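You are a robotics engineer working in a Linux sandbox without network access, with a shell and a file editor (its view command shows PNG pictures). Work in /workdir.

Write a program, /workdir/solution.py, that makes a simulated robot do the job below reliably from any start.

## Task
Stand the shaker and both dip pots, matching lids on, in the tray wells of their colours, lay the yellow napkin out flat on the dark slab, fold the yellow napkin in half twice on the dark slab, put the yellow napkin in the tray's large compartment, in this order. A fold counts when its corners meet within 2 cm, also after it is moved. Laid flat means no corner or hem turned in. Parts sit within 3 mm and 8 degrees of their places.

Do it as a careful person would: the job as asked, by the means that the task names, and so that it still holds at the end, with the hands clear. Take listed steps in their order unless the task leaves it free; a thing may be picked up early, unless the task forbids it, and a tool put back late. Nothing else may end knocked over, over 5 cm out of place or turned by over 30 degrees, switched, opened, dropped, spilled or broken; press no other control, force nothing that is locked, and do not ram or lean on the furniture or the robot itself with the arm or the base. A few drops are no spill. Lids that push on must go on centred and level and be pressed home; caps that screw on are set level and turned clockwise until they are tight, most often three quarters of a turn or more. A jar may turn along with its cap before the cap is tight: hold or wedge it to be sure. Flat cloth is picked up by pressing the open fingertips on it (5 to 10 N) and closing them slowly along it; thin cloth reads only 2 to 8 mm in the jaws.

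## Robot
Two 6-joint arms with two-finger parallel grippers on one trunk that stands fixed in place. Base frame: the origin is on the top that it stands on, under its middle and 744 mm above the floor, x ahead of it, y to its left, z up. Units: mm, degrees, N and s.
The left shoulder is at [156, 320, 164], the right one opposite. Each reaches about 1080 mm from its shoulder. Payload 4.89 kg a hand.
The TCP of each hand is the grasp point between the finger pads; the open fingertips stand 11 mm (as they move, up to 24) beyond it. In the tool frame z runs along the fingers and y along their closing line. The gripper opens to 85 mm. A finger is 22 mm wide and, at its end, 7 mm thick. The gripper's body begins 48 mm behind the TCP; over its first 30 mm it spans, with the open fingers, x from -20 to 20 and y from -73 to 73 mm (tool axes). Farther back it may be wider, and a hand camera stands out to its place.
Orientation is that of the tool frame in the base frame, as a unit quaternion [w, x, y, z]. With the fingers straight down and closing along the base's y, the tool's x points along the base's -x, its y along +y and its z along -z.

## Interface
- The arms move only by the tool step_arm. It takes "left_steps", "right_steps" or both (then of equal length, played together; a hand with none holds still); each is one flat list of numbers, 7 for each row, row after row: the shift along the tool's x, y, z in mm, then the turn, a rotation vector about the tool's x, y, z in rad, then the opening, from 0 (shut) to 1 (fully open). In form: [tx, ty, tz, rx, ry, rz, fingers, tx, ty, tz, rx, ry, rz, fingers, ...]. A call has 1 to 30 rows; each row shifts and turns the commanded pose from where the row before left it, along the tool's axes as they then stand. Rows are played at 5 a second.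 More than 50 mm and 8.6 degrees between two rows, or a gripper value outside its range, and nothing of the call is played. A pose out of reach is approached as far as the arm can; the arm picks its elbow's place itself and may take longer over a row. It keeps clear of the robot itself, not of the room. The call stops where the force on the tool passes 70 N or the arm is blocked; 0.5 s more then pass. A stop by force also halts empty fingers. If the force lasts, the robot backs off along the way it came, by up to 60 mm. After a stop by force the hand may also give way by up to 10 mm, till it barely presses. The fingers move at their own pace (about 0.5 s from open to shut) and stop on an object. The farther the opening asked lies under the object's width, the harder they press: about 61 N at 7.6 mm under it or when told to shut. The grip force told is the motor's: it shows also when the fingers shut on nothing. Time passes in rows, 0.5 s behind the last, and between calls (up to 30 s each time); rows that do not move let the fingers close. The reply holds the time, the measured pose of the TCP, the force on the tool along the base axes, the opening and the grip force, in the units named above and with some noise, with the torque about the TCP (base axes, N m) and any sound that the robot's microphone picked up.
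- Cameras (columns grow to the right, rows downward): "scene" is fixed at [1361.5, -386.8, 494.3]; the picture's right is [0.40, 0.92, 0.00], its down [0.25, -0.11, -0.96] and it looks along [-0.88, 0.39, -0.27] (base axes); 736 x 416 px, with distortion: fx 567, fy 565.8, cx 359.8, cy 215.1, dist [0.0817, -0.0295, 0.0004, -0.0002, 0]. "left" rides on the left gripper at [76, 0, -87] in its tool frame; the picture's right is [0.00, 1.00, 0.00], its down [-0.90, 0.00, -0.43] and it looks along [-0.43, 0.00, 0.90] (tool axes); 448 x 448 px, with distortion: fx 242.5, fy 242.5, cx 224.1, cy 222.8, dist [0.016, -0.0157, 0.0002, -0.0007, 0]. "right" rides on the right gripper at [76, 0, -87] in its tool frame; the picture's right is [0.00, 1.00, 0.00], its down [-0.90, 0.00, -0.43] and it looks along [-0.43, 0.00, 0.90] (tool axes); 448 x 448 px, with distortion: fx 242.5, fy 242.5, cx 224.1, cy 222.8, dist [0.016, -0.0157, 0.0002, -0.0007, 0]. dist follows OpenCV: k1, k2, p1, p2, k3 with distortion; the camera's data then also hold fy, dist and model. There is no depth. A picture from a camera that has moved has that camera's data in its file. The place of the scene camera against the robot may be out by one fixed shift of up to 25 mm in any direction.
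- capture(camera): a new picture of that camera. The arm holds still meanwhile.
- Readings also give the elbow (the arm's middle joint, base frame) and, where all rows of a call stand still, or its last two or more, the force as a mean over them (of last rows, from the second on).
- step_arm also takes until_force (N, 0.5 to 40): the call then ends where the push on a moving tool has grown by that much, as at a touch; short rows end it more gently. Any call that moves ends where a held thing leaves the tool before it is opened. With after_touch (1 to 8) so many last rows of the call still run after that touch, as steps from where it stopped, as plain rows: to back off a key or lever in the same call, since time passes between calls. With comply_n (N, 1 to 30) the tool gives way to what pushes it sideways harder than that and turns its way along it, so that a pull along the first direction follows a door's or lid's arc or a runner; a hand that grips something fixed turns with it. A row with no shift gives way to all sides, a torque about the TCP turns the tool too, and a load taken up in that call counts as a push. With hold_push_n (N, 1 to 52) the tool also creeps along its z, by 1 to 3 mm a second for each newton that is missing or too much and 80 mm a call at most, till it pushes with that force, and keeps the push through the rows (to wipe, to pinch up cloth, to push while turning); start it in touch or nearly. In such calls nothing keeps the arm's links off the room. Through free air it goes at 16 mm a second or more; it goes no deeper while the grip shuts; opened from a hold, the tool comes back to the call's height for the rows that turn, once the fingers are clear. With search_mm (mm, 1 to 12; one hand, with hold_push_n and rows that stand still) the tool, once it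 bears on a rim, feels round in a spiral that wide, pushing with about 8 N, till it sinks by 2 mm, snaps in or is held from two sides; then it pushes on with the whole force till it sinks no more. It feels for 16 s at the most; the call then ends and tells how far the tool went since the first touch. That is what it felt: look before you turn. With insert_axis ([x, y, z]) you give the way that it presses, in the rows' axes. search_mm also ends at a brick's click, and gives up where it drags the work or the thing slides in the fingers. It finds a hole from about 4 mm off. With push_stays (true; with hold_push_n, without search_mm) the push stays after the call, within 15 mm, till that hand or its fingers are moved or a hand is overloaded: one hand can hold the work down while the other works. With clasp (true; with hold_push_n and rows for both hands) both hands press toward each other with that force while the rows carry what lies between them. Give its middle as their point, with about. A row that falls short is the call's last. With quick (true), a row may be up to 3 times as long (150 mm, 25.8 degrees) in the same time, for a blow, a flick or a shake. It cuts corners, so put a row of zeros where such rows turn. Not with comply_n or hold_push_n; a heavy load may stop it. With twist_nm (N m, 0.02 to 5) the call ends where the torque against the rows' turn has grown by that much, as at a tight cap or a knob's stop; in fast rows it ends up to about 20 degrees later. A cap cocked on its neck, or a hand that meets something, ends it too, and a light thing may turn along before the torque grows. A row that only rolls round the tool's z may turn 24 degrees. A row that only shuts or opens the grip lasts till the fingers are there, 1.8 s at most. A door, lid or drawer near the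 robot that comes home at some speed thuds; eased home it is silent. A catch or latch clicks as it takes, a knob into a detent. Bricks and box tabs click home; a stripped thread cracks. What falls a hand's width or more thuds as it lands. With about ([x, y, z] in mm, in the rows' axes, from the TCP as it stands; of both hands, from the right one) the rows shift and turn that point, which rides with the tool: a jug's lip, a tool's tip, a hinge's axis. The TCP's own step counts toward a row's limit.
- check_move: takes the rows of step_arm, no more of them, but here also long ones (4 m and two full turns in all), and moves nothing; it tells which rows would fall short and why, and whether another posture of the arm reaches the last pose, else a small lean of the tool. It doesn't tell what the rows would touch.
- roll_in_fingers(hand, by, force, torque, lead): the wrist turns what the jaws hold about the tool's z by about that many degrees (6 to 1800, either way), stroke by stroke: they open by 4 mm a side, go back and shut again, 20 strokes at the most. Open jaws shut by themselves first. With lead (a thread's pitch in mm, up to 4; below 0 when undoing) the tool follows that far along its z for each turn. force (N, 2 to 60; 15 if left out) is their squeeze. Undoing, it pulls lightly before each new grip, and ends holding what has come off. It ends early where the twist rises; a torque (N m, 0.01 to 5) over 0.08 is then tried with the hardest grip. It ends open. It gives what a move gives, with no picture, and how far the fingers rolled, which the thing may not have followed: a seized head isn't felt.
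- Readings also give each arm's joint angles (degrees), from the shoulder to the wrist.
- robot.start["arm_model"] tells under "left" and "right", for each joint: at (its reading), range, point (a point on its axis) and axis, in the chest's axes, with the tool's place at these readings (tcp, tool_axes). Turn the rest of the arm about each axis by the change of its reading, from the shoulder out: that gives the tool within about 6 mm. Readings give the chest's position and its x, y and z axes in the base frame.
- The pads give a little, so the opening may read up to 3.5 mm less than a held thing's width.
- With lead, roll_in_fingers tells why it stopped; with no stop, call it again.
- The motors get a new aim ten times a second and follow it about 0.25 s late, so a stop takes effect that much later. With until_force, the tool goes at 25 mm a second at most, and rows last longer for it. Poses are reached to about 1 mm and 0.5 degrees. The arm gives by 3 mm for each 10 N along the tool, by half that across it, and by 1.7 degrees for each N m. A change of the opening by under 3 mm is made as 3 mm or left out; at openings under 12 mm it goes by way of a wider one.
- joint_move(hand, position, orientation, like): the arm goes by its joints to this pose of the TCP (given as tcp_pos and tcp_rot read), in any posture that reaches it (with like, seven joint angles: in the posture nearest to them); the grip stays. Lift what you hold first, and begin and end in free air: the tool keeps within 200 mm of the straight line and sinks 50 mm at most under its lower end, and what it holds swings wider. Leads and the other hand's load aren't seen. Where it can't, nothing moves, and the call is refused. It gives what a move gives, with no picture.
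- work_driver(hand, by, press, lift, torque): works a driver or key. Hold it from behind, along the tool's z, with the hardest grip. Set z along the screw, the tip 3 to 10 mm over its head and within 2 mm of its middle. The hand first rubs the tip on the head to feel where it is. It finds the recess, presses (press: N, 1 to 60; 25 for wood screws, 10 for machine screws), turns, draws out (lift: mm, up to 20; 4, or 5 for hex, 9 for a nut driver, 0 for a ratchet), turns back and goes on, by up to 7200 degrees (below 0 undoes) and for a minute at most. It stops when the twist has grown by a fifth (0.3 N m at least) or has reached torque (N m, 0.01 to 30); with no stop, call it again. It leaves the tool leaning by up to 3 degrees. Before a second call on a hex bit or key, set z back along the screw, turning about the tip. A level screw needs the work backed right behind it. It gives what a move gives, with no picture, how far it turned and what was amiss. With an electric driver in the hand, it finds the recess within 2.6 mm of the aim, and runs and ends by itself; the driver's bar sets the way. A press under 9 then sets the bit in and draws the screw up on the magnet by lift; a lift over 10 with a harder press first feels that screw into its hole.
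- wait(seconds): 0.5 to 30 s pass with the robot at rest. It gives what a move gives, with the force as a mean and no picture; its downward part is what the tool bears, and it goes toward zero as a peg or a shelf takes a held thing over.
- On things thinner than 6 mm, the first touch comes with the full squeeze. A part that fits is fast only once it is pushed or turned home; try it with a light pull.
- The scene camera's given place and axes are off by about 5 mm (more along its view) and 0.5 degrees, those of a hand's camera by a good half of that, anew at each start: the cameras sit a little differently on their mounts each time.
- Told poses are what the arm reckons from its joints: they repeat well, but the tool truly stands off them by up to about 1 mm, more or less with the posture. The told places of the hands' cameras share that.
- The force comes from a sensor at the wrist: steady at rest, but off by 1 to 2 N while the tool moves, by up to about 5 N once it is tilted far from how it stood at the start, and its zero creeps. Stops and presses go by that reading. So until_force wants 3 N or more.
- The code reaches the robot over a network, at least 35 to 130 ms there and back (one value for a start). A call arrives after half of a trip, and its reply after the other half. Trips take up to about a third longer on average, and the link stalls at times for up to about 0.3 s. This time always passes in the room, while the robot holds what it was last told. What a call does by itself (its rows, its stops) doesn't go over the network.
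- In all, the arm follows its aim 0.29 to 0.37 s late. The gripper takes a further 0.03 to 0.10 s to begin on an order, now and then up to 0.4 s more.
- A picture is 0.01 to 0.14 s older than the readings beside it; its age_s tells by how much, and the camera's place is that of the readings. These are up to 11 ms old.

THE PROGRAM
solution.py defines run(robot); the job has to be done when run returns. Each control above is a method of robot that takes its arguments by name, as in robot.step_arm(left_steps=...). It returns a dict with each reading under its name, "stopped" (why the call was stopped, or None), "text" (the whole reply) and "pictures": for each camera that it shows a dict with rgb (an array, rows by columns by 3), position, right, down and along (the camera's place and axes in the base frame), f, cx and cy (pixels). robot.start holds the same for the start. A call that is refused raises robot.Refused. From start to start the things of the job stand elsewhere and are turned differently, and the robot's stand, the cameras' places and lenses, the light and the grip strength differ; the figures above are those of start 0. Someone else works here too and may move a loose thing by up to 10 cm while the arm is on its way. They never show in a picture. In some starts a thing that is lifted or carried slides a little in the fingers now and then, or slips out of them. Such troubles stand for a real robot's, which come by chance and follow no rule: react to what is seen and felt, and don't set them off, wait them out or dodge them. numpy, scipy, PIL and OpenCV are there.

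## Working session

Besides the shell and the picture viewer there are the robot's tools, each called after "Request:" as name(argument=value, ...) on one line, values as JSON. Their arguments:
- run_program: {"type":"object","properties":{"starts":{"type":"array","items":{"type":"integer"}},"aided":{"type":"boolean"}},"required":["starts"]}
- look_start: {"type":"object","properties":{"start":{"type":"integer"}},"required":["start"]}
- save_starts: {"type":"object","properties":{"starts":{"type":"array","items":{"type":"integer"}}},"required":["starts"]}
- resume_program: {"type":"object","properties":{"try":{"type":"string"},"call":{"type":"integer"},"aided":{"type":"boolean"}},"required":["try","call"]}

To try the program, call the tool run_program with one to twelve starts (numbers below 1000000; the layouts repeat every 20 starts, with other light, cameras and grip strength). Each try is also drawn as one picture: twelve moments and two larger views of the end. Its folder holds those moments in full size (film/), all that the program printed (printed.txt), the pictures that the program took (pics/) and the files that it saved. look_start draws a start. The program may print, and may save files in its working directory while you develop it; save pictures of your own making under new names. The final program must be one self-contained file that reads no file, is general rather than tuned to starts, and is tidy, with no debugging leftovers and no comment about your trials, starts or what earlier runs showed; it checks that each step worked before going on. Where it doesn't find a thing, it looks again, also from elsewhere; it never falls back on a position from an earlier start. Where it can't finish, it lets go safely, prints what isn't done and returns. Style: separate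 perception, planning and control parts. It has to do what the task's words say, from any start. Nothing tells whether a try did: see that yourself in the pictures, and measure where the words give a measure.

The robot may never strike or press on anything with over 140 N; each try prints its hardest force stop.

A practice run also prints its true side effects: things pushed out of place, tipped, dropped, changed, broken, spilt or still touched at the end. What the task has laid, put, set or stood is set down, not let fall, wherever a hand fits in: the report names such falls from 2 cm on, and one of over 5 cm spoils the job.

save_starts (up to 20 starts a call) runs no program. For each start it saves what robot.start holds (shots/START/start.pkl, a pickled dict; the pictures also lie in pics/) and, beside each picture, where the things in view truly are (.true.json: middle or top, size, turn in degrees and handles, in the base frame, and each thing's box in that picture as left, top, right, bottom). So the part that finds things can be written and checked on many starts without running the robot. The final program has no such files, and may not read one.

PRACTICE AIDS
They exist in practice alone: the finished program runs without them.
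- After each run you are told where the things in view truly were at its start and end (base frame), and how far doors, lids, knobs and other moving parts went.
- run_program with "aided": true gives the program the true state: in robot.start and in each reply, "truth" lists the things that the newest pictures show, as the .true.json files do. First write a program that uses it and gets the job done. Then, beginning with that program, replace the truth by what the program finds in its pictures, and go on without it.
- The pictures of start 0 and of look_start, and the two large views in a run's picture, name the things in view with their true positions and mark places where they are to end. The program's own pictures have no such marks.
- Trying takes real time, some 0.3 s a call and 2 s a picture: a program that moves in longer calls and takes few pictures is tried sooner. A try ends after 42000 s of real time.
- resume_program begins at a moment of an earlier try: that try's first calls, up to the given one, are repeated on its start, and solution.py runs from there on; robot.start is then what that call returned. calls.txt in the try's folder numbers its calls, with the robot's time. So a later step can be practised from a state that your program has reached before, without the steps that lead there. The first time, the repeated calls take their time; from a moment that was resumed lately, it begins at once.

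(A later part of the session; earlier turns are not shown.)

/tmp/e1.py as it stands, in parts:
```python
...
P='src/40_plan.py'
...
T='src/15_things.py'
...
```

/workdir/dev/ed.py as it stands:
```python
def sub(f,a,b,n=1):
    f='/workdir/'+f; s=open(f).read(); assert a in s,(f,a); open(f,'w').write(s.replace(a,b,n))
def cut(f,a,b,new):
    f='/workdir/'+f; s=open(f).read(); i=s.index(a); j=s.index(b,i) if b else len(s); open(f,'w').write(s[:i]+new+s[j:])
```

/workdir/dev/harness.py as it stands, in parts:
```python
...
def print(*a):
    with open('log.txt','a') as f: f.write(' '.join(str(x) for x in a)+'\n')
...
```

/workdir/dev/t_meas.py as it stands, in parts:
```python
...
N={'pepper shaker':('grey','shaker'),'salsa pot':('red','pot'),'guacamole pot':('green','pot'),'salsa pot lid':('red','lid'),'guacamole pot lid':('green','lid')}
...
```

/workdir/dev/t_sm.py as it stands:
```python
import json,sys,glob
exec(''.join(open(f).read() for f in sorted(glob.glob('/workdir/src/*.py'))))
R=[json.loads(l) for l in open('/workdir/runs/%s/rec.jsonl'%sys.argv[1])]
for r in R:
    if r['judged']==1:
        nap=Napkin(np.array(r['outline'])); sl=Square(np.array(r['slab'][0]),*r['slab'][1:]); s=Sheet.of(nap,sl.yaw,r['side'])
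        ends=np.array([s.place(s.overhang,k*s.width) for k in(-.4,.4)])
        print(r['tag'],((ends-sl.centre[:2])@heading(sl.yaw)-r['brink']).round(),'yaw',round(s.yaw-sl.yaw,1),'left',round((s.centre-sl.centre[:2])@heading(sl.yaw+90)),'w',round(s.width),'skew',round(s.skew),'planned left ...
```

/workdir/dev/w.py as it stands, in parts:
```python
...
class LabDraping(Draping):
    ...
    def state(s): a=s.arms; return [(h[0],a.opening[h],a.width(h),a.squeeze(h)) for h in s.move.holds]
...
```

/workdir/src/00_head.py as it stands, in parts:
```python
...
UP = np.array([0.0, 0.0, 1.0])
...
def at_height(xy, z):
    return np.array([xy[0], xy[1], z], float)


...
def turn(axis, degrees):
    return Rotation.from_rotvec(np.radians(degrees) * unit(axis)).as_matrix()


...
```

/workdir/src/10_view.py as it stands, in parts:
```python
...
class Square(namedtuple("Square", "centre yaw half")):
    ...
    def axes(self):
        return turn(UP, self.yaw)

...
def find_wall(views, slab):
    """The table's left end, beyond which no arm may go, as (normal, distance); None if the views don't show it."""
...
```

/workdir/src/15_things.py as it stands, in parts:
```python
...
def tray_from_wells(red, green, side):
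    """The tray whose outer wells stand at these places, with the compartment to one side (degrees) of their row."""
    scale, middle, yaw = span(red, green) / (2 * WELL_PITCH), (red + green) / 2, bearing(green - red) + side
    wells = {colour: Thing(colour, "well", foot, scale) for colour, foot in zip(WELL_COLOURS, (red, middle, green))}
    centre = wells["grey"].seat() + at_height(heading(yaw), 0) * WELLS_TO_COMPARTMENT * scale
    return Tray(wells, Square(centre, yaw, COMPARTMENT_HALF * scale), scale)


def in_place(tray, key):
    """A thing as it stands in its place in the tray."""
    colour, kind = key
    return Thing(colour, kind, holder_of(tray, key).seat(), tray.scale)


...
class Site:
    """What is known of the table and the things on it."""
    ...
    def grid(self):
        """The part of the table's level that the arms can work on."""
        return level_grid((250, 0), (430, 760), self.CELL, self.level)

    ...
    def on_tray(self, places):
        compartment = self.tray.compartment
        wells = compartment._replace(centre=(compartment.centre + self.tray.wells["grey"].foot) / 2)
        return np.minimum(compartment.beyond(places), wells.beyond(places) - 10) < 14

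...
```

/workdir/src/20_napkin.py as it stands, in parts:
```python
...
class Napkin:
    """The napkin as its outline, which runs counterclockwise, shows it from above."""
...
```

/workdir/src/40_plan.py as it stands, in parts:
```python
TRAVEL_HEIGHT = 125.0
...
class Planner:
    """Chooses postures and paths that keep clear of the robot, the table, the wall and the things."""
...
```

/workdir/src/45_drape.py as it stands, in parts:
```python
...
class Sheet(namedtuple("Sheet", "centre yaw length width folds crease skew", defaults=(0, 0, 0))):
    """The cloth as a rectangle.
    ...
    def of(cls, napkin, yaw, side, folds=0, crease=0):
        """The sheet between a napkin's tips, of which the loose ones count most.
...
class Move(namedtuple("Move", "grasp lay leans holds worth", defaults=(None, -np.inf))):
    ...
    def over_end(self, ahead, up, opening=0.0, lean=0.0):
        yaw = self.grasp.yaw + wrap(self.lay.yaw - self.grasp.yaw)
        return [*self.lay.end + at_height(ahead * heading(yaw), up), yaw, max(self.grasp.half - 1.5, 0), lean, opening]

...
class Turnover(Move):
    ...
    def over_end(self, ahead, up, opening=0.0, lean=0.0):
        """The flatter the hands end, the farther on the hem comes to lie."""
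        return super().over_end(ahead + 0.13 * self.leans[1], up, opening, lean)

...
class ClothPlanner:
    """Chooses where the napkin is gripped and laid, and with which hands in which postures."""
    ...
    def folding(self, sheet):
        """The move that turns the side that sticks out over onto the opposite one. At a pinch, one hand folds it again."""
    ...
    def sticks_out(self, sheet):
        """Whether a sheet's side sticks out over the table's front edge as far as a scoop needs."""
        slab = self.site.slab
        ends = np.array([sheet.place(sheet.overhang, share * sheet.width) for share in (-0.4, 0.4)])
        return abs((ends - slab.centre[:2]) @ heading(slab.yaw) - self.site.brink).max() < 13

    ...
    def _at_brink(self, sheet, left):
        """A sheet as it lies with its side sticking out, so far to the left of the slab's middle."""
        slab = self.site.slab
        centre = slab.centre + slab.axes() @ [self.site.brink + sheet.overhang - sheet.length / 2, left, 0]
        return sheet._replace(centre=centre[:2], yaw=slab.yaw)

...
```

View /tmp/m.png

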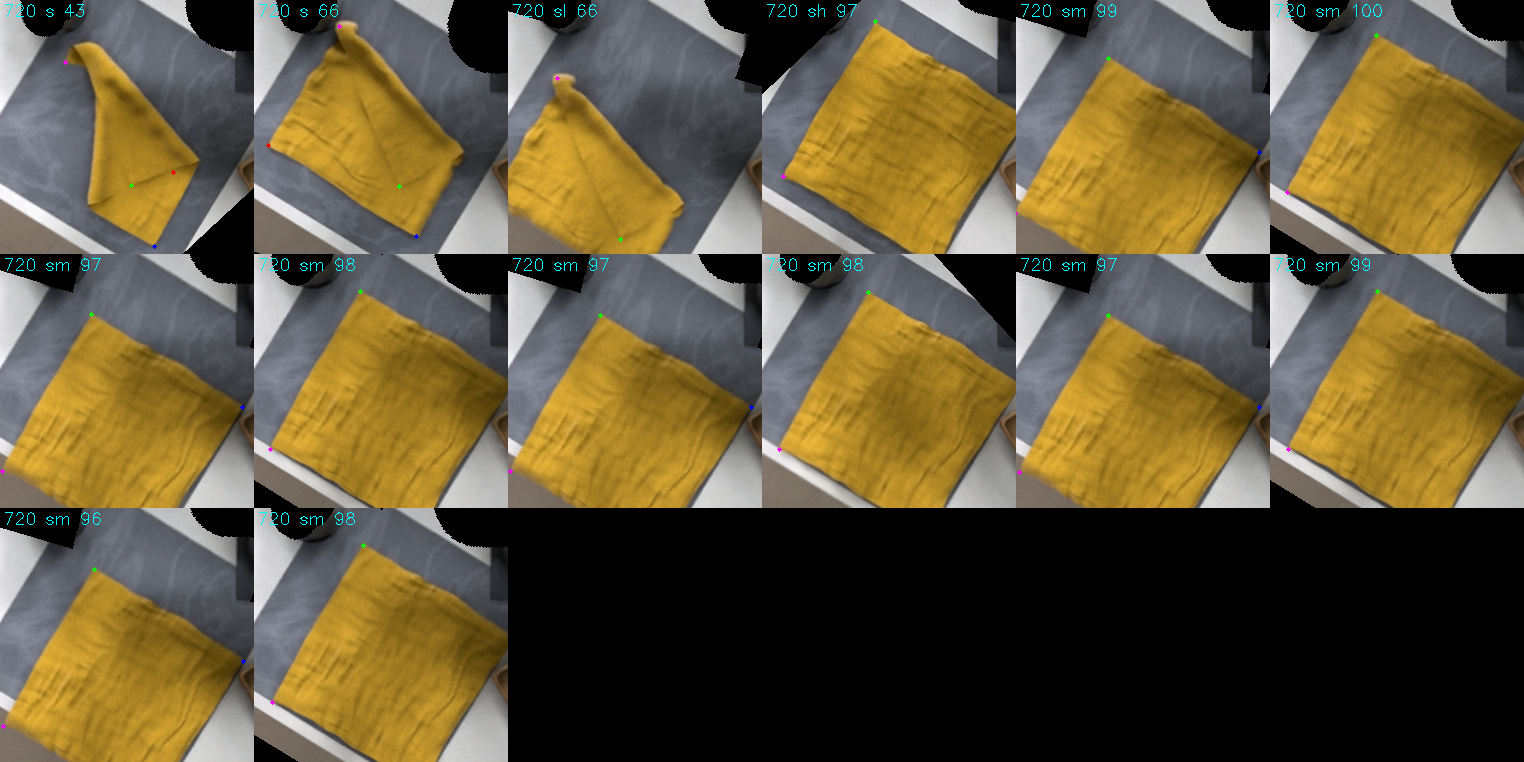

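```bash
cd /workdir; python3 dev/t_sm.py 041_start2720; grep -n "check\|Trouble" runs/041_start2720/log.txt | cut -c1-230 | tail -8; sed -n '/^class Sheet/,/^class ClothPlanner/p' src/45_drape.py
```

```text
sh [-80. -83.] yaw 0.6 left 43 w 323 skew 0 planned left 40
sm [-7. -6.] yaw -0.3 left 45 w 321 skew -1 planned left 44
sm [-56. -59.] yaw 0.6 left 47 w 315 skew -1 planned left 41
sm [-3. -4.] yaw 0.1 left 48 w 315 skew -3 planned left 48
sm [-52. -53.] yaw 0.3 left 49 w 314 skew -3 planned left 44
sm [-3. -4.] yaw 0.2 left 48 w 315 skew -2 planned left 49
sm [-51. -52.] yaw 0.2 left 51 w 314 skew -4 planned left 45
sm [-3. -5.] yaw 0.5 left 49 w 314 skew -3 planned left 51
sm [-54. -55.] yaw 0.4 left 51 w 313 skew -3 planned left 46
sm [-3. -6.] yaw 0.7 left 49 w 315 skew -1 planned left 52
sm [-55. -55.] yaw 0.0 left 52 w 313 skew -3 planned left 47
85:Trouble: let fall.
207:Trouble: a move stopped in row 18 (left hand): the held thing left the tool; the commanded pose is now the measured one.
350:   check left hand would fall short: row 19, 20, 21, 22, 23 (row 19: the arm would meet the robot's body; short by 81.0 mm and 7.0 degrees; another posture of the arm reaches the last pose)
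501:   check left hand would fall short: row 23 (row 23: the arm would meet the robot's body; short by 24.0 mm and 0.0 degrees; no clear posture reaches the last pose from here; it does with the tool turned by [-4
505:   check left hand would fall short: row 23 (row 23: the arm would meet the robot's body; short by 25.0 mm and 0.0 degrees; no clear posture reaches the last pose from here; it does with the tool turned by [7.
class Sheet(namedtuple("Sheet", "centre yaw length width folds crease skew", defaults=(0, 0, 0))):
    """The cloth as a rectangle.

    `yaw` points to the side that is to be scooped up next. The last crease lies on that side's left (1) or right (-1).
    The loose corners of the far side lie by `skew` farther to the left.
    """

    @classmethod
    def of(cls, napkin, yaw, side, folds=0, crease=0):
        """The sheet between a napkin's tips, of which the loose ones count most.

        The near side may droop, so the length goes mainly by the cloth's known `side`.
        """
        (yaw, (far, near)), weights = napkin.ends(yaw), 0.5 + 0.4 * np.array([crease, -crease])
        length = 0.75 * side / max(folds, 1) + 0.25 * (near - far)[:, 0].mean()
        centre = (far[:, 0] @ weights + length / 2) * heading(yaw) + near[:, 1].mean() * heading(yaw + 90)
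        return cls(centre, yaw, length, np.ptp(near[:, 1]), folds, crease, (far - near)[:, 1] @ weights)

    @property
    def overhang(self):
        """How far the near side is to stick out over the table's edge; the fewer its layers, the sooner it droops."""
        return (24.0, 27.0, 28.0)[self.folds]

    def place(self, back, left):
        """The place so far behind the near side's middle, and to its left."""
        return self.centre + (self.length / 2 - back) * heading(self.yaw) + left * heading(self.yaw + 90)


class Move(namedtuple("Move", "grasp lay leans holds worth", defaults=(None, -np.inf))):
    """One move of the cloth. Its stances are rows of x, y, z, yaw, half, forward lean and opening (0 while holding)."""

    LEANS = ((0, 35), (0, 20), (0, 0))  # the choice of forward leans at the two ends of the laying, the best first
    RELEASE, AWAY = 30, (22, 26)  # the opening that lets go, and the step forward and up that follows
    PACE = 12

    def over_grasp(self, ahead, up, opening=0.0, lean=0.0, spread=0.0):
        middle, yaw, half = self.grasp[:3]
        return [*middle + at_height(ahead * heading(yaw), up), yaw, half and half + spread, lean, opening]

    def over_end(self, ahead, up, opening=0.0, lean=0.0):
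        yaw = self.grasp.yaw + wrap(self.lay.yaw - self.grasp.yaw)
        return [*self.lay.end + at_height(ahead * heading(yaw), up), yaw, max(self.grasp.half - 1.5, 0), lean, opening]

    def beyond_brink(self, out, up, opening):
        """The stance with the lower fingertip so far out from the table's edge."""
        lean = self.grasp.lean
        return self.over_grasp(np.sign(lean) * (out - opening / 2 * heading(lean)[0]), up, opening, lean)

    def reaching(self):
        _, _, _, opening, _, ahead, lean = self.grasp
        hover = self.over_grasp(ahead + lean / 2, TRAVEL_HEIGHT + 20, opening, spread=15)
        if lean:
            under = 17 - opening * abs(heading(lean)[1])
            return [hover, *(self.beyond_brink(*place, opening) for place in ((50, 30), (45, under), (8, under)))]
        return [hover, self.over_grasp(ahead, 45, opening), self.over_grasp(ahead, 5, opening)]

    def taking(self):
        if self.grasp.lean:
            return [self.beyond_brink(8, 2, self.grasp.opening), self.beyond_brink(2, 4, 9)]
        return [self.over_grasp(0, 5, spread=-1.5), self.over_grasp(0, 25, spread=-1.5)]

    def leaving(self):
        (ahead, up), lean = self.AWAY, self.leans[1]
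        return [self.over_end(0, 8, self.RELEASE, lean), self.over_end(ahead, 8 + up, self.RELEASE, lean)]

    def patting(self):
        return []

    def rising(self):
        return [self.over_end(20, TRAVEL_HEIGHT + 20, self.RELEASE)]

    def stances(self):
        begin, end, way = self.phases()
        return np.array([*begin, *way[1:-1], *end])

    def phases(self):
        """The stances of the move's beginning, of its end, and of the way from one to the other."""
        yield [*self.reaching(), *self.taking()]
        yield [*self.laying(), *self.leaving(), *self.patting(), *self.rising()]
        yield [self.taking()[-1], *self.carrying(), self.laying()[0]]

    def cloth_room(self, site):
        return np.inf

    @staticmethod
    def poses(stances, hold):
        """A hand's poses at stances, whose heights are those of the lowest corner of a fingertip."""
        stances = np.asarray(stances)
        rots = Rotation.from_euler("ZY", stances[:, [3, 5]], degrees=True).as_matrix() @ tool_rot(hold.turn, hold.tilt)
        aside = hold.side * stances[:, 4] - 8 * np.sign(hold.turn * hold.tilt)
        raised = 11 * abs(rots[:, 2, 0]) + (7 + stances[:, 6] / 2) * abs(rots[:, 2, 1])
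        tips = stances[:, :3] + np.c_[(aside * heading(stances[:, 3] + 90)).T, raised]
        return Pose(tips - tip_reach(stances[:, 6:]) * rots[..., 2], rots)

    def stations(self, stances):
        """Stances as stations for `Arms.glide`."""
        ways = [map(Pose, *self.poses(stances, hold)) for hold in self.holds.values()]
        return [{hand: (pose, stance[6]) if stance[6] else pose for hand, pose in zip(self.holds, poses)}
                for stance, *poses in zip(stances, *ways)]


class Drape(Move):
    """The cloth is lifted till it hangs, and laid down again in a forward sweep.

    It is lifted by LIFT before it travels, and arrives with its end CRUISE above the table. That end brushes the
    table for the length BRUSH while the hands sink by DIP, and is drawn on by DRAG while the rest is laid.
    """

    LIFT, CRUISE, BRUSH, DIP, DRAG = 180, 40, 110, 24, 25

    def carrying(self):
        hang, inward = self.grasp.hang, -np.sign(self.grasp.ahead + self.grasp.lean)
        lifted = self.over_grasp(inward * min(self.LIFT, hang) / 2, self.LIFT, spread=-1.5)
        return np.linspace(lifted, np.add(self.laying()[0], [0, 0, self.CRUISE - 20, 0, 0, 0, 0]), 9)

    def laying(self):
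        hang, (early, late) = self.grasp.hang, self.leans
        run = hang - self.DIP + self.DRAG + self.BRUSH
        return [self.over_end(-run - 10, hang + 20, lean=early), self.over_end(-run, hang + 2, lean=early),
                *np.linspace(self.over_end(self.BRUSH - run, hang - self.DIP, lean=early), self.over_end(-25, 23, lean=late), 3),
                self.over_end(0, 8, lean=late)]

    def cloth_room(self, site):
        """The room that the hanging cloth leaves to things on its way."""
        things = joined(TRUNK, site.obstacles(), None if isinstance(self, Stow) else site.tray_rims())
        stances = np.array([*self.carrying()[2:], *self.laying()])
        width = max(self.grasp.half + 22, 85) * np.c_[heading(stances[:, 3] + 90).T, np.zeros(len(stances))]
        drop = np.minimum(stances[:, 2:3] - self.lay.end[2], self.grasp.hang) * UP
        strips = [(stances[:, :3] + t * width, stances[:, :3] + t * width - drop, 6) for t in np.linspace(-1, 1, 9)]
        return gap(capsules(strips), things).min()


class Spread(Drape):
    LIFT, CRUISE, BRUSH, DIP, DRAG = 80, 60, 60, 30, 0
    LEANS, AWAY, PACE = ((0, -25), (0, 0), (20, 0), (-20, -20)), (30, 2), 20


class Flatten(Spread):
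    LEANS, AWAY = ((0, 30), (0, 15), (0, 0), (-20, -10)), (36, 8)


class Trail(Spread):
    LIFT, CRUISE, DRAG = 400, 90, 50


class Stow(Drape):
    LIFT, CRUISE, BRUSH, DIP, DRAG = 230, 100, 110, 28, 14
    LEANS, AWAY = ((0, 35), (0, 20), (20, 20), (0, 0)), (30, 22)
    PEEL = 0.95  # how far the hand moves over the cloth for each mm that it rises

    def carrying(self):
        """It is peeled off the table, so that the raised part stands upright and can't sag to either side of the hand."""
        inward = -np.sign(self.grasp.lean) * self.PEEL
        return [*(self.over_grasp(inward * up, up) for up in (25, self.grasp.hang)), *super().carrying()]


class TightStow(Stow):
    BRUSH, DIP, DRAG = 50, 24, 10


class Turnover(Move):
    """One end of the cloth is turned over onto the other, like a page."""

    LEANS, AWAY = ((0, 40), (0, 25), (0, 10), (-10, 0), (-20, -10)), (36, 8)
    RISE, ROUNDNESS = 0.82, 1.45  # the arc's height, as a share of the page's length; 1 is a triangle and 2 an ellipse

    def over_end(self, ahead, up, opening=0.0, lean=0.0):
        """The flatter the hands end, the farther on the hem comes to lie."""
        return super().over_end(ahead + 0.13 * self.leans[1], up, opening, lean)

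    def carrying(self):
        angles = np.linspace(0, 180, 13)[1:-1]
        back, up = heading(angles) / np.linalg.norm(heading(angles), self.ROUNDNESS, axis=0)
        start, end = np.array([self.over_grasp(0, 8), self.over_end(0, 8)])
        arc = (start + end + back[:, None] * (start - end)) / 2
        arc[:, 2] += self.RISE * self.grasp.hang * up
        arc[:, 5] = np.interp(angles, (0, 60, 120, 180), (self.grasp.lean, self.leans[0], *self.leans))
        return arc

    def laying(self):
        return [self.over_end(0, 8, lean=self.leans[1])]

    def patting(self):
        """The way down onto the hem, which the fingers have bent up, and back."""
        return [self.over_end(12, up, 14) for up in (35, 5, 25)]


class Slide(Move):
    """The fingertips rest on the cloth and draw it over the table."""

    LEANS, PACE = ((0, 0),), 6

    def taking(self):
        return self.reaching()[-1:]

    def carrying(self):
        start, end = np.array(self.taking() + self.laying())
        swing, way = end[3] - start[3], np.linspace(start, end, 7)
        for stance, share in zip(way, np.linspace(0, 1, 7)):
            chord = share * np.sinc(share * swing / 360) / np.sinc(swing / 360) * (end - start)[:3]
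            stance[:3] = start[:3] + turn(UP, (share - 1) * swing / 2) @ chord
        return way

    def laying(self):
        return [self.over_end(0, 5, self.grasp.opening)]

    def leaving(self):
        return []

    def rising(self):
        return [self.over_end(0, up, self.grasp.opening) for up in (15, 45, TRAVEL_HEIGHT + 20)]


class ClothPlanner:
```

```bash
cd /workdir; cat > dev/t_site.py <<'E'
from t_meas import *
import json
def site_of(d):
    s,C,view=state(d,G); T={}
    for c in C: T.update(c['truth'])
    R=[json.loads(l) for l in open(d+'/rec.jsonl')]; site=Site(); site.slab=s; site.level=s.centre[2]; site.brink=R[0]['brink']; n=s.axes()[:,1]
    site.wall=find_wall([view(c) for c in C[13:19]],s); print('wall',site.wall and site.wall[1]-n@s.centre,'brink',site.brink); site.wall=site.wall or (n,n@s.centre+636)
    tr=T['bamboo tasting tray']; sc=tr['size'][1]/322; A=turn(UP,tr['yaw']); site.tray=tray_from_wells(*[at_height(tr['centre'],s.centre[2])+A@[k*74.5,114.4,0]*sc for k in(-1,1)],-90); site.bare=99.*~site.on_tray(site.grid())
    site.things={k:in_place(site.tray,k) for k in N.values()}
    return site,R
if __name__=='__main__':
    site,R=site_of('runs/'+sys.argv[1]); P=ClothPlanner(Planner(site))
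    for r in R:
        if r['judged']==1:
            nap=Napkin(np.array(r['outline'])); s=Sheet.of(nap,site.slab.yaw,r['side'])
            if P.sticks_out(s): m=P.folding(s); print('fold',m and (round(m.worth,1),m.grasp.lean,m.leans,m.holds))
    for left in(-50,-25,0,25,40,45,50):
        m=P.folding(P._at_brink(s,left)); print(left,m and (round(m.worth,1),m.grasp.lean,m.leans,m.holds))
E
python3 dev/t_site.py 041_start2720; cat src/52_draping.py; sed -n '/^class Planner/,$p' src/40_plan.py
```

```text
wall 638.6600035588247 brink 233.19864619857495
fold None
fold None
fold (np.float64(48.8), -55, (-20, -10), {'right': Hold(side=1, turn=-90, tilt=15), 'left': Hold(side=-1, turn=-90, tilt=30)})
fold (np.float64(49.1), -55, (-20, -10), {'right': Hold(side=1, turn=-90, tilt=15), 'left': Hold(side=-1, turn=-90, tilt=30)})
fold (np.float64(48.6), -55, (-20, -10), {'right': Hold(side=1, turn=-90, tilt=15), 'left': Hold(side=-1, turn=-90, tilt=30)})
-50 None
-25 None
0 (np.float64(42.5), -55, (-20, -10), {'right': Hold(side=1, turn=-90, tilt=30), 'left': Hold(side=-1, turn=-90, tilt=30)})
25 (np.float64(47.2), -55, (-20, -10), {'right': Hold(side=1, turn=-90, tilt=30), 'left': Hold(side=-1, turn=-90, tilt=30)})
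40 (np.float64(50.1), -55, (-20, -10), {'right': Hold(side=1, turn=-90, tilt=30), 'left': Hold(side=-1, turn=90, tilt=-15)})
45 (np.float64(55.5), -55, (-20, -10), {'right': Hold(side=1, turn=-90, tilt=15), 'left': Hold(side=-1, turn=90, tilt=-15)})
50 (np.float64(58.5), -55, (-20, -10), {'right': Hold(side=1, turn=-90, tilt=15), 'left': Hold(side=-1, turn=90, tilt=-15)})


class Draping:
    """Plays the moves of the cloth."""

    SLIDING_PRESSES, PRESSES = {1: 9.0, 2: 6.0}, (6.0, 8.0, 10.0)
    GENTLE_OPENING, LEAST_WIDTH, LEAST_SQUEEZE = 2.0, 1.0, 4.0

    def __init__(self, arms):
        self.arms = arms

    def run(self, move, done):
        """Plays a whole move, and calls `done` with it once the cloth lies. Returns whether the fingers got hold of it."""
        arms, reach = self.arms, move.stations(move.reaching())
        hover, *later = move.stations(move.stances())
        arms.travel({hand: pose for hand, (pose, _) in hover.items()}, later)
        arms.move(*reach, step=25)
        held = (self.slide if isinstance(move, Slide) else self.carry)(move)
        if held:
            done(move)
            self.leave(move)
        else:
            self.follow(reach[::-1], 20)
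        arms.grip({hand: FULL_OPENING for hand in move.holds})
        return held

    def carry(self, move):
        """Takes the cloth up, lets it come to rest and lays it on its place."""
        if not (self.scoop if move.grasp.lean else self.take)(move):
            return False
        way, laying = move.stations(move.carrying()), move.stations(move.laying())
        if isinstance(move, Drape):
            self.follow(way, 30)
            self.secure(move.holds)
            way = laying[:1] * 4
        self.follow(way + laying, move.PACE)
        return True

    def slide(self, move):
        arms, way, press = self.arms, move.stations(move.carrying()), self.SLIDING_PRESSES[len(move.holds)]
        arms.press(move.holds, press)
        rises = {hand: (arms.aim[hand].pos[2] - pose.pos[2]) * UP for hand, (pose, _) in way[0].items()}
        self.follow([{hand: shifted(station[hand][0], rises[hand]) for hand in rises} for station in way], move.PACE, hold_push_n=press)
        return True

    def leave(self, move):
        """Lets go of the cloth, pats it down where it was held and lifts the hands."""
        if move.leaving():
            opened, aside = move.stations(move.leaving())
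            self.arms.glide(opened, opened, opened)
            self.follow([aside], 10)
        if move.patting():
            self.follow(move.stations(move.patting()), 6, gradual=True)
        self.follow(move.stations(move.rising()), 25, gradual=True)

    def scoop(self, move):
        """Closes the fingers round the cloth that sticks out over the table's edge. Returns whether all hold."""
        risen, closing = move.stations(move.taking())
        try:
            self.follow([risen], 5, until_force=10)
        except Trouble:
            self.arms.planner.site.brink += 3  # a finger has met the table from below
            return False
        self.follow([closing], 5, gradual=True)
        self.arms.grip({hand: 0 for hand in move.holds})
        return not self.empty(move)

    def empty(self, move):
        return [hand for hand in move.holds if self.arms.width(hand) < self.LEAST_WIDTH]

    def take(self, drape):
        """Pinches the cloth and raises it a little; a hand that comes up empty tries again. Returns whether all hold."""
        arms, empty = self.arms, list(drape.holds)
        *_, ready, low, raised = drape.stations(drape.reaching() + drape.taking())
        for press in self.PRESSES:
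            self.pinch(drape.grasp, empty, press)
            if not isinstance(drape, Trail):
                arms.grip({hand: 0 for hand in empty})
            self.follow([raised], 12)
            self.secure(drape.holds)
            empty = self.empty(drape)
            if not empty:
                return True
            arms.grip({hand: drape.grasp.opening for hand in empty})
            arms.glide({**low, **{hand: ready[hand] for hand in empty}}, step=10)
        arms.grip({hand: drape.grasp.opening for hand in drape.holds})
        return False

    def pinch(self, grasp, hands, press):
        """Presses the open fingertips on the cloth and closes them slowly along it, no harder than it takes."""
        arms = self.arms
        arms.press(hands, press)
        self.close(grasp, hands, self.GENTLE_OPENING)
        arms.glide({hand: shifted(arms.aim[hand], (2 + arms.GIVE * press) * UP) for hand in hands})
        self.secure(hands)

    def close(self, grasp, hands, goal):
        """Closes the fingers step by step, with their tips on one level."""
        arms, start = self.arms, self.arms.opening[hands[0]]

        def closing(aim, opening):
            slide = at_height(grasp.ahead * (opening - start) / grasp.opening * heading(grasp.yaw), 0.7 * (opening < 9))
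            return shifted(aim, slide - (tip_reach(opening) - tip_reach(start)) * aim.rot[:, 2]), opening

        openings = np.linspace(start, goal, int((start - goal) / 7) + 2)[1:]
        self.check(arms.play({hand: [closing(arms.aim[hand], opening) for opening in openings] for hand in hands}))

    def secure(self, hands):
        """Shuts those hands fully that don't feel the cloth."""
        loose = {hand: 0 for hand in hands if self.arms.squeeze(hand) < self.LEAST_SQUEEZE}
        if loose:
            self.arms.grip(loose)

    def follow(self, stations, step, **how):
        """Goes through stations, and goes on if a hand falters or the cloth leaves it; any other stop is trouble."""
        for tries_left in (4, 3, 2, 1, 0):
            stopped = self.arms.glide(*stations, step=step, **how)
            if not (stopped == Arms.FELL_SHORT and tries_left or self.check(stopped)):
                return
            distances = [sum(np.linalg.norm(pose_of(to).pos - self.arms.aim[hand].pos) for hand, to in station.items())
                         for station in stations]
            stations = stations[-max(np.argmin(distances[::-1]), 1):]

    @staticmethod
    def check(stopped):
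        """Returns whether a call ended because cloth left a hand; any other stop is trouble."""
        if stopped and "left the tool" not in stopped:
            raise Trouble("a move with the napkin " + stopped)
        return bool(stopped)
class Planner:
    """Chooses postures and paths that keep clear of the robot, the table, the wall and the things."""

    def __init__(self, site):
        self.site = site
        self.random = np.random.default_rng(0)
        self.unreached = []

    def room(self, hand, joints, opening=FULL_OPENING, other=None, travelling=False, things=None):
        """Room (mm) of postures to everything known, and to the other arm if its joint angles are given."""
        links = arm_shape(hand, np.nan_to_num(joints), opening)[1]
        moving = part(links, MOVING)
        ends = np.array(moving[:2])
        lows = (ends[..., 2] - self.site.level if travelling else self.site.over_table(ends)).min(0) - moving.radii
        rooms = [own_room(joints, links), self.site.over_background(np.linspace(*ends[..., 0, :], 12)).min(0) - 0.8 * moving.radii[0],
                 (self.site.over_background(ends).min(0) - 0.8 * moving.radii).min(-1),
                 lows[..., 1:].min(-1) - TRAVEL_HEIGHT if travelling else 4 * (lows[..., :-2].min(-1) - 12)]
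        if self.site.wall is not None:
            normal, distance = self.site.wall
            rooms.append(distance - 15 - ((ends @ normal).max(0) + moving.radii).max(-1))
        if other is not None:
            rooms.append(mutual_room(links, arm_shape(OTHER[hand], np.nan_to_num(other), opening)[1]))
        if things is not None:
            rooms.append(2 * gap(moving, things))
        rooms += [np.where(self.effort(joints, posture) < 14, -1, np.inf) for side, posture in self.unreached if side == hand]
        return np.nan_to_num(np.min(np.broadcast_arrays(*rooms), axis=0), nan=-999.0)

    @staticmethod
    def effort(start, goal):
        return np.linalg.norm((goal - start) * [1, 1, 1, 0.6, 0.6, 0.4], axis=-1)

    def route(self, hand, start, goal, other):
        """Postures that lead from start to goal, straight or by way of others; None if there is no way."""
        least = min(self.room(hand, np.array([start, goal]), other=other, travelling=True).min() - 2, 5)

        def clear(a, b):
            steps = np.linspace(a, b, int(abs(b - a).max() / 2.5) + 2)
            return self.room(hand, steps, other=other, travelling=True).min() >= least

        if clear(start, goal):
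            return [start, goal]
        spread = self.random.uniform(0.3, 1.5, (600, 1)) * [25, 20, 30, 20, 10, 50]
        ways = start + self.random.uniform(0, 1, (600, 6)) * (goal - start) + self.random.normal(0, spread)
        places = arm_shape(hand, ways)[0].pos
        ways = ways[(self.room(hand, ways, other=other, travelling=True) > 10)
                    & (places[:, 0] > 0) & (abs(places[:, 1]) < 780) & (places[:, 2] < 650)]
        ways = ways[np.argsort(self.effort(start, ways) + self.effort(ways, goal))][:120]
        firsts, lasts = [], []
        for way in ways:
            first, last = clear(start, way), clear(way, goal)
            if first and last:
                return [start, way, goal]
            firsts += [way] * int(first)
            lasts += [way] * int(last)
        return next(([start, a, b, goal] for a, b in itertools.product(firsts[:15], lasts[:15]) if clear(a, b)), None)

    def rests(self, hand, roll=0.0):
        """Raised postures in which an arm can wait."""
        rests = np.array([[swing, lift, bend, lift + bend, 90, roll] for swing in range(-90, 21, 15)
                          for lift, bend in ((-15, 100), (0, 80), (15, 50))], float)
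        return rests[self.room(hand, rests, travelling=True) > 5]

    def room_from_resting(self, hand, work):
        """The room that the other arm can leave to each row of postures by waiting in the right place."""
        links = arm_shape(hand, np.nan_to_num(work))[1]
        return np.max([mutual_room(links, arm_shape(OTHER[hand], rest)[1]).min(-1) for rest in self.rests(OTHER[hand])], axis=0)

    def best_rest(self, hand, joints, work, cone):
        """Where an arm waits while the other takes the postures `work`, and perhaps looks through a cone."""
        rests = np.vstack([joints, self.rests(hand, joints[5])])
        rooms = mutual_room(arm_shape(OTHER[hand], work)[1], arm_shape(hand, rests[:, None])[1])
        worth = np.minimum(rooms, 60).mean(-1) + 4 * np.minimum(rooms.min(-1), 30)
        if cone is not None:
            worth += 0.5 * np.minimum(gap(part(arm_shape(hand, rests)[1], OUTER), cone), 20)
        return rests[np.argmax(worth - 0.1 * self.effort(joints, rests))]

    def view_pose(self, hand, target, distance, joints, rots, sight):
        """The handiest pose from which a hand's camera sees a place, with no part of its arm or the trunk between.

        `sight` is the angle between the fingers and the line of sight.
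        """
        lenses = target - distance * rots @ turn([0, 1, 0], -sight) @ UP
        poses = Pose(lenses - rots @ CAMERA_MOUNT, rots)
        postures = arm_joints(hand, poses)
        ray = capsules([(lenses, target + 0 * lenses, 25)])
        arm = part(arm_shape(hand, np.nan_to_num(postures))[1], ARM)
        rooms = np.min([self.room(hand, postures), self.room(hand, postures, travelling=True),
                        self.room_from_resting(hand, postures[:, None]), gap(ray, arm), gap(ray, TRUNK)], axis=0)
        if rooms.max() < 3:
            return None
        worth = np.minimum(rooms, 25) - 0.15 * self.effort(joints, np.nan_to_num(postures))
        best = np.argmax(np.where(rooms < 3, -np.inf, worth))
        return Pose(poses.pos[best], rots[best])

    def best_grip(self, hand, thing, tilt, joints):
        """The best way to hold a thing where it stands with a given tilt: its worth, the number of its yaw, its posture."""
        lines = stack([stack(grip_line(thing, tool_rot(yaw, tilt), self.site.level)) for yaw in GRIP_YAWS])
        postures = arm_joints(hand, lines)
        rooms = self.room(hand, postures, thing.shape.width + GRIP_MARGIN, things=self.site.obstacles(thing)).min(-1)
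        rooms[(abs(lines.rot[:, 0, 2, 1]) > 0.1) | (lines.rot[:, 0, 2, 2] > -0.45)] = 0  # the fingers close level, and from above
        usable = rooms > 1
        if usable.any():
            rooms[usable] = np.minimum(rooms[usable], self.room_from_resting(hand, postures[usable]))
        worth = np.where(rooms > 1, np.minimum(rooms, 24) - 0.3 * tilt - 0.03 * self.effort(joints, postures[:, 0]), -np.inf)
        best = worth.argmax()
        return worth[best], best, np.nan_to_num(postures[best, 0])

    def transfer(self, thing, foot, joints):
        """The best transfer of a thing to a place by one of the hands in `joints`; None if there is none."""
        options = []
        for tilt, hand in itertools.product(GRIP_TILTS if thing.axis[2] > 0.9 else RIGHTING_TILTS, joints):
            taking, take_yaw, posture = self.best_grip(hand, thing, tilt, joints[hand])
            putting, put_yaw, _ = self.best_grip(hand, thing.stood_on(foot), tilt, posture)
            options.append((taking + putting, hand, tilt, take_yaw, put_yaw))
        return first(self.low_way(thing.righted(), foot, *option) for worth, *option in sorted(options, reverse=True) if np.isfinite(worth))

    def turning(self, thing, spot, joints):
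        """How a hand lays a fallen thing on a spot, turned so that it can be stood up there; None if none can."""
        for axis in spokes(8)[[0, 1, -1, 2, -2]]:
            laid = thing._replace(foot=spot + thing.shape.girth * UP - thing.shape.height / 2 * axis, axis=axis)
            for tilt, hand in itertools.product(TURNING_TILTS, joints) if self.transfer(laid, spot, joints) else ():
                worths, yaws, _ = zip(*(self.best_grip(hand, state, tilt, joints[hand]) for state in (thing, laid)))
                if np.isfinite(sum(worths)):
                    return Turning(hand, *(tool_rot(GRIP_YAWS[yaw], tilt) for yaw in yaws), laid)
        return None

    def low_way(self, thing, foot, hand, tilt, take_yaw, put_yaw):
        """The transfer that keeps a thing upright, low, clear of the others and, where it can, over the bare table."""
        site, steps, spare = self.site, int(span(thing.foot, foot) / 42) + 1, 9
        along = at_height(foot - thing.foot, 0) / steps
        ahead, aside = np.mgrid[-spare:steps + spare + 1, -spare:spare + 1][..., None]
        feet = thing.foot + ahead * along + aside * np.cross(UP, along)
        ramps = [end[2] + 26 - 0.4 * np.maximum(np.linalg.norm((feet - end)[..., :2], axis=-1) - 85, 0) for end in (thing.foot, foot)]
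        feet[..., 2] = np.maximum(np.maximum(*ramps), site.level + CARRY_HEIGHT * thing.scale)
        holds = stack([grip_line(thing, tool_rot(yaw, tilt), site.level)[-1] for yaw in GRIP_YAWS])
        places, others = feet[..., None, :] + holds.pos - thing.foot, site.obstacles(thing, thing.stood_on(foot))
        postures = arm_joints(hand, Pose(places, holds.rot))
        arm_rooms, bodies = self.room(hand, postures), capsules([(feet, feet + 30 * UP, thing.shape.girth)])
        rooms = np.minimum(arm_rooms, 2 * gap(bodies, joined(FEET, others))[..., None])
        usable = rooms > 0
        rooms[usable] = np.minimum(rooms[usable], self.room(hand, postures[usable], thing.shape.width, self.rests(OTHER[hand])[0], things=others))
        ends = np.ravel_multi_index(((spare, spare + steps), (spare, spare), (take_yaw, put_yaw)), rooms.shape)
        rooms.flat[ends] = 5 * (arm_rooms.flat[ends] > -8)
        tolls = np.where(rooms > 1, 1 + 5 * ramp(rooms, 40, 0) ** 2 + site.hazard(feet)[..., None], np.inf)
        places, postures = places.reshape(-1, 3), postures.reshape(-1, 6)

        def lengths(a, b):
            effort = self.effort(postures[a], postures[b])
            return np.where(effort < 35, np.hypot(np.linalg.norm(places[a] - places[b], axis=-1), 3 * effort), np.inf)

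        way = cheapest_way(tolls, lengths, *ends)
        return way and Transfer(hand, [Pose(places[cell], holds.rot[cell % len(GRIP_YAWS)]) for cell in way])
```

```bash
cd /workdir; cat src/50_control.py
```

```text
# ======================================================================================
# Control
# ======================================================================================

def pose_of(stop):
    """A hand's part of a station is a pose, or a pose with an opening."""
    return stop if isinstance(stop, Pose) else stop[0]


class Arms:
    """Turns poses in the base frame into the robot's relative steps, and keeps its latest readings."""

    MAX_ROWS = 30
    GIVE = 0.22  # mm by which a hand on cloth yields to each newton
    FELL_SHORT = "fell short"

    def __init__(self, robot, planner):
        self.robot = robot
        self.planner = planner
        self.readings = robot.start
        self.aim = {hand: self.pose(hand) for hand in HANDS}
        self.opening = {hand: 0.0 if self.readings[hand + "_grip_force"] > 5 else min(self.width(hand), FULL_OPENING)
                        for hand in HANDS}

    def pose(self, hand):
        w, x, y, z = self.readings[hand + "_tcp_rot"]
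        return Pose(np.array(self.readings[hand + "_tcp_pos"], float), Rotation.from_quat([x, y, z, w]).as_matrix())

    def width(self, hand):
        return float(self.readings[hand + "_width"])

    def squeeze(self, hand):
        return float(self.readings[hand + "_grip_force"])

    def force(self, hand):
        """The force on a tool; a mean if it has stood still."""
        return np.array(self.readings.get(hand + "_mean force", self.readings[hand + "_ft_force"]), float)

    def joints(self, hand):
        reckoned = arm_joints(hand, self.aim[hand])
        return np.delete(self.readings[hand + "_joint angles"], 2) if np.isnan(reckoned).any() else reckoned

    def wait(self, seconds=0.5):
        self.readings = self.robot.wait(seconds=seconds)

    def picture(self, camera):
        return self.robot.capture(camera=camera)["pictures"][camera]

    def _rows(self, hand, path):
        rows, last = [], self.aim[hand]
        for pose, opening in path:
            rows += [*(last.rot.T @ (pose.pos - last.pos)), *Rotation.from_matrix(last.rot.T @ pose.rot).as_rotvec(),
                     np.clip(opening / FULL_OPENING, 0, 1)]
            last = pose
        return [float(value) for value in rows]

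    def _rebase(self, hands, trust):
        for hand in hands:
            self.aim[hand] = between(self.aim[hand], self.pose(hand), trust)

    def _astray(self, hand):
        pose, aim = self.pose(hand), self.aim[hand]
        slack = 0.5 * np.linalg.norm(self.force(hand))
        return np.linalg.norm(pose.pos - aim.pos) > 7 + slack or angle_between(pose.rot, aim.rot) > 3 + slack / 2

    def play(self, paths, **options):
        """Plays one (pose, opening) a row for each hand. Returns why it stopped early, or None."""
        for start in range(0, len(next(iter(paths.values()))), self.MAX_ROWS):
            parts = {hand: path[start:start + self.MAX_ROWS] for hand, path in paths.items()}
            steps = {hand + "_steps": self._rows(hand, part) for hand, part in parts.items()}
            try:
                self.readings = self.robot.step_arm(**steps, **options)
            except self.robot.Refused as refusal:
                return "was refused: %s" % refusal
            stopped = self.readings["stopped"]
            for hand, part in parts.items():
                self.aim[hand], self.opening[hand] = part[-1]
            if not stopped and not options and any(map(self._astray, parts)):
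                self.wait()
                stopped = self.FELL_SHORT if any(map(self._astray, parts)) else None
            if stopped or options:
                self._rebase(parts, 1.0)
            if stopped:
                return stopped
        return None

    def glide(self, *stations, step=45.0, gradual=False, **options):
        """Straight moves through stations, each {hand: pose} or {hand: (pose, opening)}, at `step` mm a row.

        The fingers take a new opening at once, or `gradual`ly along the way.
        """
        now = {hand: (self.aim[hand], self.opening[hand]) for station in stations for hand in station}
        paths = {hand: [] for hand in now}
        for station in stations:
            goal = {**now, **{hand: (to, now[hand][1]) if isinstance(to, Pose) else to for hand, to in station.items()}}
            rows = int(np.ceil(max(max(np.linalg.norm(goal[hand][0].pos - now[hand][0].pos) / step,
                                       angle_between(goal[hand][0].rot, now[hand][0].rot) / 8.0, 1) for hand in now)))
            for hand in now:
                (start, was), (end, opening) = now[hand], goal[hand]
                paths[hand] += [(between(start, end, share), opening + gradual * (1 - share) * (was - opening))
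                                for share in np.linspace(0, 1, rows + 1)[1:]]
            now = goal
        return self.play(paths, **options)

    def move(self, *stations, **how):
        """A glide through free air, where a stop is trouble."""
        stopped = self.glide(*stations, **how)
        if stopped:
            raise (NoWay if stopped == self.FELL_SHORT else Trouble)("a move " + stopped)
        self._rebase(stations[-1], 0.5)

    def grip(self, openings):
        return self.play({hand: [(self.aim[hand], opening)] * 2 for hand, opening in openings.items()})

    def touch(self, hand, depth, force=3.0, step=3.0):
        """Goes straight down till the tool meets something. Returns whether it did."""
        return bool(self.glide({hand: shifted(self.aim[hand], -depth * UP)}, step=step, until_force=force))

    def press(self, hands, force):
        """Lowers hands from just over the table till each bears on it with this force, or a little more."""
        self.wait()
        free = {hand: self.force(hand)[2] for hand in hands}
        for _ in range(14):
            missing = {hand: force - self.force(hand)[2] + free[hand] for hand in hands}
            downs = {hand: 0 if -4 < lack < 1 else 1.5 if lack > force - 0.5 else self.GIVE * lack for hand, lack in missing.items()}
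            if not any(downs.values()):
                return
            self.glide({hand: shifted(self.aim[hand], -down * UP) for hand, down in downs.items()})
            self.wait()

    def rise(self, *hands):
        """Lifts hands straight up to the height for travel."""
        top = self.planner.site.level + TRAVEL_HEIGHT + 30
        low = {hand: shifted(self.aim[hand], (top - self.aim[hand].pos[2]) * UP)
               for hand in hands if self.aim[hand].pos[2] < top - 20}
        if low:
            self.glide(low)

    def let_go(self):
        """Sets down whatever the hands still hold, opens them and lifts them clear."""
        for hand in HANDS:
            if self.width(hand) > max(self.opening[hand] + 3, 8):
                self.touch(hand, self.aim[hand].pos[2] - self.planner.site.level - 20, force=5, step=5)
        pinching = {hand: shifted(aim, (self.planner.site.level + 40 - aim.pos[2]) * UP)
                    for hand, aim in self.aim.items() if self.width(hand) < 8}
        if pinching:
            self.glide(pinching, step=5, until_force=5)
        self.grip({hand: min(self.width(hand) + 20, FULL_OPENING) for hand in HANDS})
        self.rise(*HANDS)
        self.grip({hand: FULL_OPENING for hand in HANDS})

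    def back_along(self, hand, path, step):
        """Takes a hand that has stopped on a path back to its first pose."""
        aim = self.aim[hand]
        passed = np.argmin([np.linalg.norm(pose.pos - aim.pos) + angle_between(pose.rot, aim.rot) for pose in path])
        self.glide(*[{hand: pose} for pose in path[:max(passed, 1)][::-1]], step=step)

    def _swing(self, hand, goal):
        """Takes an arm to a posture by a clear way, and back if it falls short. Returns whether it got there."""
        if abs(goal - self.joints(hand)).max() < 0.05:
            return True
        route = self.planner.route(hand, self.joints(hand), goal, self.joints(OTHER[hand]))
        if route is None:
            return False
        fine = np.vstack([np.linspace(a, b, int(abs(b - a).max() * 3) + 2) for a, b in zip(route, route[1:])])
        poses, path = [Pose(*pose) for pose in zip(*arm_shape(hand, fine)[0])], [self.aim[hand]]
        for pose, following in zip(poses, poses[1:]):
            if np.linalg.norm(following.pos - path[-1].pos) > 47 or angle_between(following.rot, path[-1].rot) > 7.9:
                path.append(pose)
        try:
            self.move(*[{hand: pose} for pose in path[1:] + poses[-1:] * 3], step=49)
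        except NoWay:
            self.planner.unreached.append((hand, self.joints(hand)))
            self.back_along(hand, path, 45)
            return False
        return True

    def make_way(self, hand, poses, cone):
        """Moves the other arm out of the way of poses that this hand is to take, and out of its camera's cone."""
        other = OTHER[hand]
        work = arm_joints(hand, stack(poses))
        work = np.vstack([np.linspace(self.joints(hand), work[0], 6), work])
        self.rise(*HANDS)
        self._swing(other, self.planner.best_rest(other, self.joints(other), work, cone))

    def travel(self, station, then=(), cone=None):
        """Takes the hands of a station to their raised poses, and makes sure that they can go on through others."""
        leader = next(iter(station))
        paths = {hand: [(to[hand], 0) if isinstance(to[hand], Pose) else to[hand] for to in then] for hand in station}
        self.make_way(leader, [station[leader], *(pose for pose, _ in paths[leader])], cone)
        for hand, pose in station.items():
            if not self._swing(hand, arm_joints(hand, pose)):
                self._give_up(hand, pose)
        if then:
            steps = {hand + "_steps": self._rows(hand, path) for hand, path in paths.items()}
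            short = re.search(r"(left|right) hand would fall short: rows? (\d+)", self.robot.check_move(**steps)["text"])
            if short:
                self._give_up(short[1], paths[short[1]][int(short[2]) - 1][0])

    def _give_up(self, hand, pose):
        self.planner.unreached.append((hand, arm_joints(hand, pose)))
        raise NoWay("no clear way for the %s arm" % hand)
```

```bash
cd /workdir; python3 - <<'E'
import sys; sys.path.insert(0,'dev')
from ed import *
f='src/45_drape.py'
sub(f,'''        return [self.over_end(20, TRAVEL_HEIGHT + 20, self.RELEASE)]
''','''        lean = min(self.leans[1], 0)
        return [self.over_end(20 + 2 * lean, TRAVEL_HEIGHT + 20, self.RELEASE, lean)]
''')
sub(f,"return [self.over_end(12, up, 14) for up in (35, 5, 25)]","return [self.over_end(12, up, 14, min(self.leans[1], 0)) for up in (35, 5, 25)]")
E
python3 dev/t_site.py 041_start2720; cat dev/td.sh; cat dev/t_drape.py
```

```text
wall 638.6600035588247 brink 233.19864619857495
fold (np.float64(60.4), -55, (-20, -10), {'right': Hold(side=1, turn=-90, tilt=15), 'left': Hold(side=-1, turn=90, tilt=0)})
fold (np.float64(64.7), -55, (-20, -10), {'right': Hold(side=1, turn=-90, tilt=15), 'left': Hold(side=-1, turn=90, tilt=0)})
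fold (np.float64(65.5), -55, (-20, -10), {'right': Hold(side=1, turn=-90, tilt=15), 'left': Hold(side=-1, turn=90, tilt=0)})
fold (np.float64(65.7), -55, (-20, -10), {'right': Hold(side=1, turn=-90, tilt=15), 'left': Hold(side=-1, turn=90, tilt=0)})
fold (np.float64(64.0), -55, (-20, -10), {'right': Hold(side=1, turn=-90, tilt=15), 'left': Hold(side=-1, turn=90, tilt=0)})
-50 None
-25 None
0 (np.float64(60.7), -55, (-20, -10), {'right': Hold(side=1, turn=-90, tilt=30), 'left': Hold(side=-1, turn=90, tilt=0)})
25 (np.float64(63.6), -55, (-20, -10), {'right': Hold(side=1, turn=-90, tilt=30), 'left': Hold(side=-1, turn=90, tilt=0)})
40 (np.float64(63.3), -55, (-20, -10), {'right': Hold(side=1, turn=-90, tilt=30), 'left': Hold(side=-1, turn=90, tilt=0)})
45 (np.float64(65.5), -55, (-20, -10), {'right': Hold(side=1, turn=-90, tilt=15), 'left': Hold(side=-1, turn=90, tilt=0)})
50 (np.float64(66.6), -55, (-20, -10), {'right': Hold(side=1, turn=-90, tilt=15), 'left': Hold(side=-1, turn=90, tilt=-15)})
cd /workdir/dev; (python3 t_drape.py 'range(10)' > /tmp/a 2>&1 & python3 t_drape.py 'range(10,20)' > /tmp/b 2>&1; wait); cat /tmp/a /tmp/b | sed 's/@0//g; s/Tu180/Tu/'
from t_plan import *
def fin(site):
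    site.brink=233.
    for k in N.values(): site.things[k]=in_place(site.tray,k)
def f(d,site):
    if not d: return '-'
    return '%d%s%s'%(round(wrap(d.lay.yaw-site.slab.yaw)),{30:'~~',40:'~'}.get(abs(d.grasp.lean),''),''.join('' if not h.tilt and len(d.holds)>1 else k[0]+str(abs(h.tilt)//15) for k,h in d.holds.items()))+('' if d.leans==d.LEANS[0] else '^%d'%d.LEANS.index(d.leans))
H=lambda y:at_height(heading(y),0)
def rect(c,yaw,d,w):
    C=[c[:2]+turn(UP,yaw)[:2,:2]@[a*d/2,b*w/2] for a,b in((1,-1),(1,1),(-1,1),(-1,-1),(1,-1))]
    return Napkin(np.vstack([np.linspace(p,q,int(span(p,q)),endpoint=False) for p,q in zip(C,C[1:])]))
class E: pass
def kite(T):
    import json
    r=json.loads(open('/workdir/runs/033_start1200/rec.jsonl').readline()); O=np.array(r['outline']); O=np.stack([O,(O+np.roll(O,-1,0))/2],1).reshape(-1,2); A=np.array(r['C1'])[:,:2]; B=np.array(T['yellow napkin']['own_corners'])[:,:2]
    return Napkin((O-A[1])@turn(UP,bearing(B[3]-B[1])-bearing(A[3]-A[1]))[:2,:2].T+B[1])
if __name__=='__main__':
  for s in eval(sys.argv[1]):
    site,st,T=true_site(s); fin(site); e=E(); e.arms=None; e.site=site; e.planner=Planner(site); F=Folding(e); sl=site.slab; t0=time.time(); o=[]
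    nap=kite(T)
    for i in range(11):
        t1=time.time(); m=first(F.moves(nap)); o+=[type(m).__name__[:2]+(f(m,site).replace('-180','180') if not isinstance(m,Slide) else '')+('' if not m or isinstance(m,(Stow,Turnover)) else '@%d'%round((m.lay.centre-sl.centre)@sl.axes()[:,1]))+('(%ds)'%(time.time()-t1) if time.time()-t1>8 else '')]
        if not m or isinstance(m,Stow): break
        F.note(m); F.stage+=type(m) not in(Slide,Spread)
        if isinstance(m,Slide) and not F.stage and not m.grasp.half: nap=Napkin(nap.outline+m.lay.centre[:2]-nap.centre); continue
        nap=rect(m.lay.centre,sl.yaw+90*(F.stage==2 and isinstance(m,Turnover)),(320,320,320,165)[F.stage],(320,320,165,165)[F.stage])
    print(s,*o,'%.0fs'%(time.time()-t0),flush=True)
```

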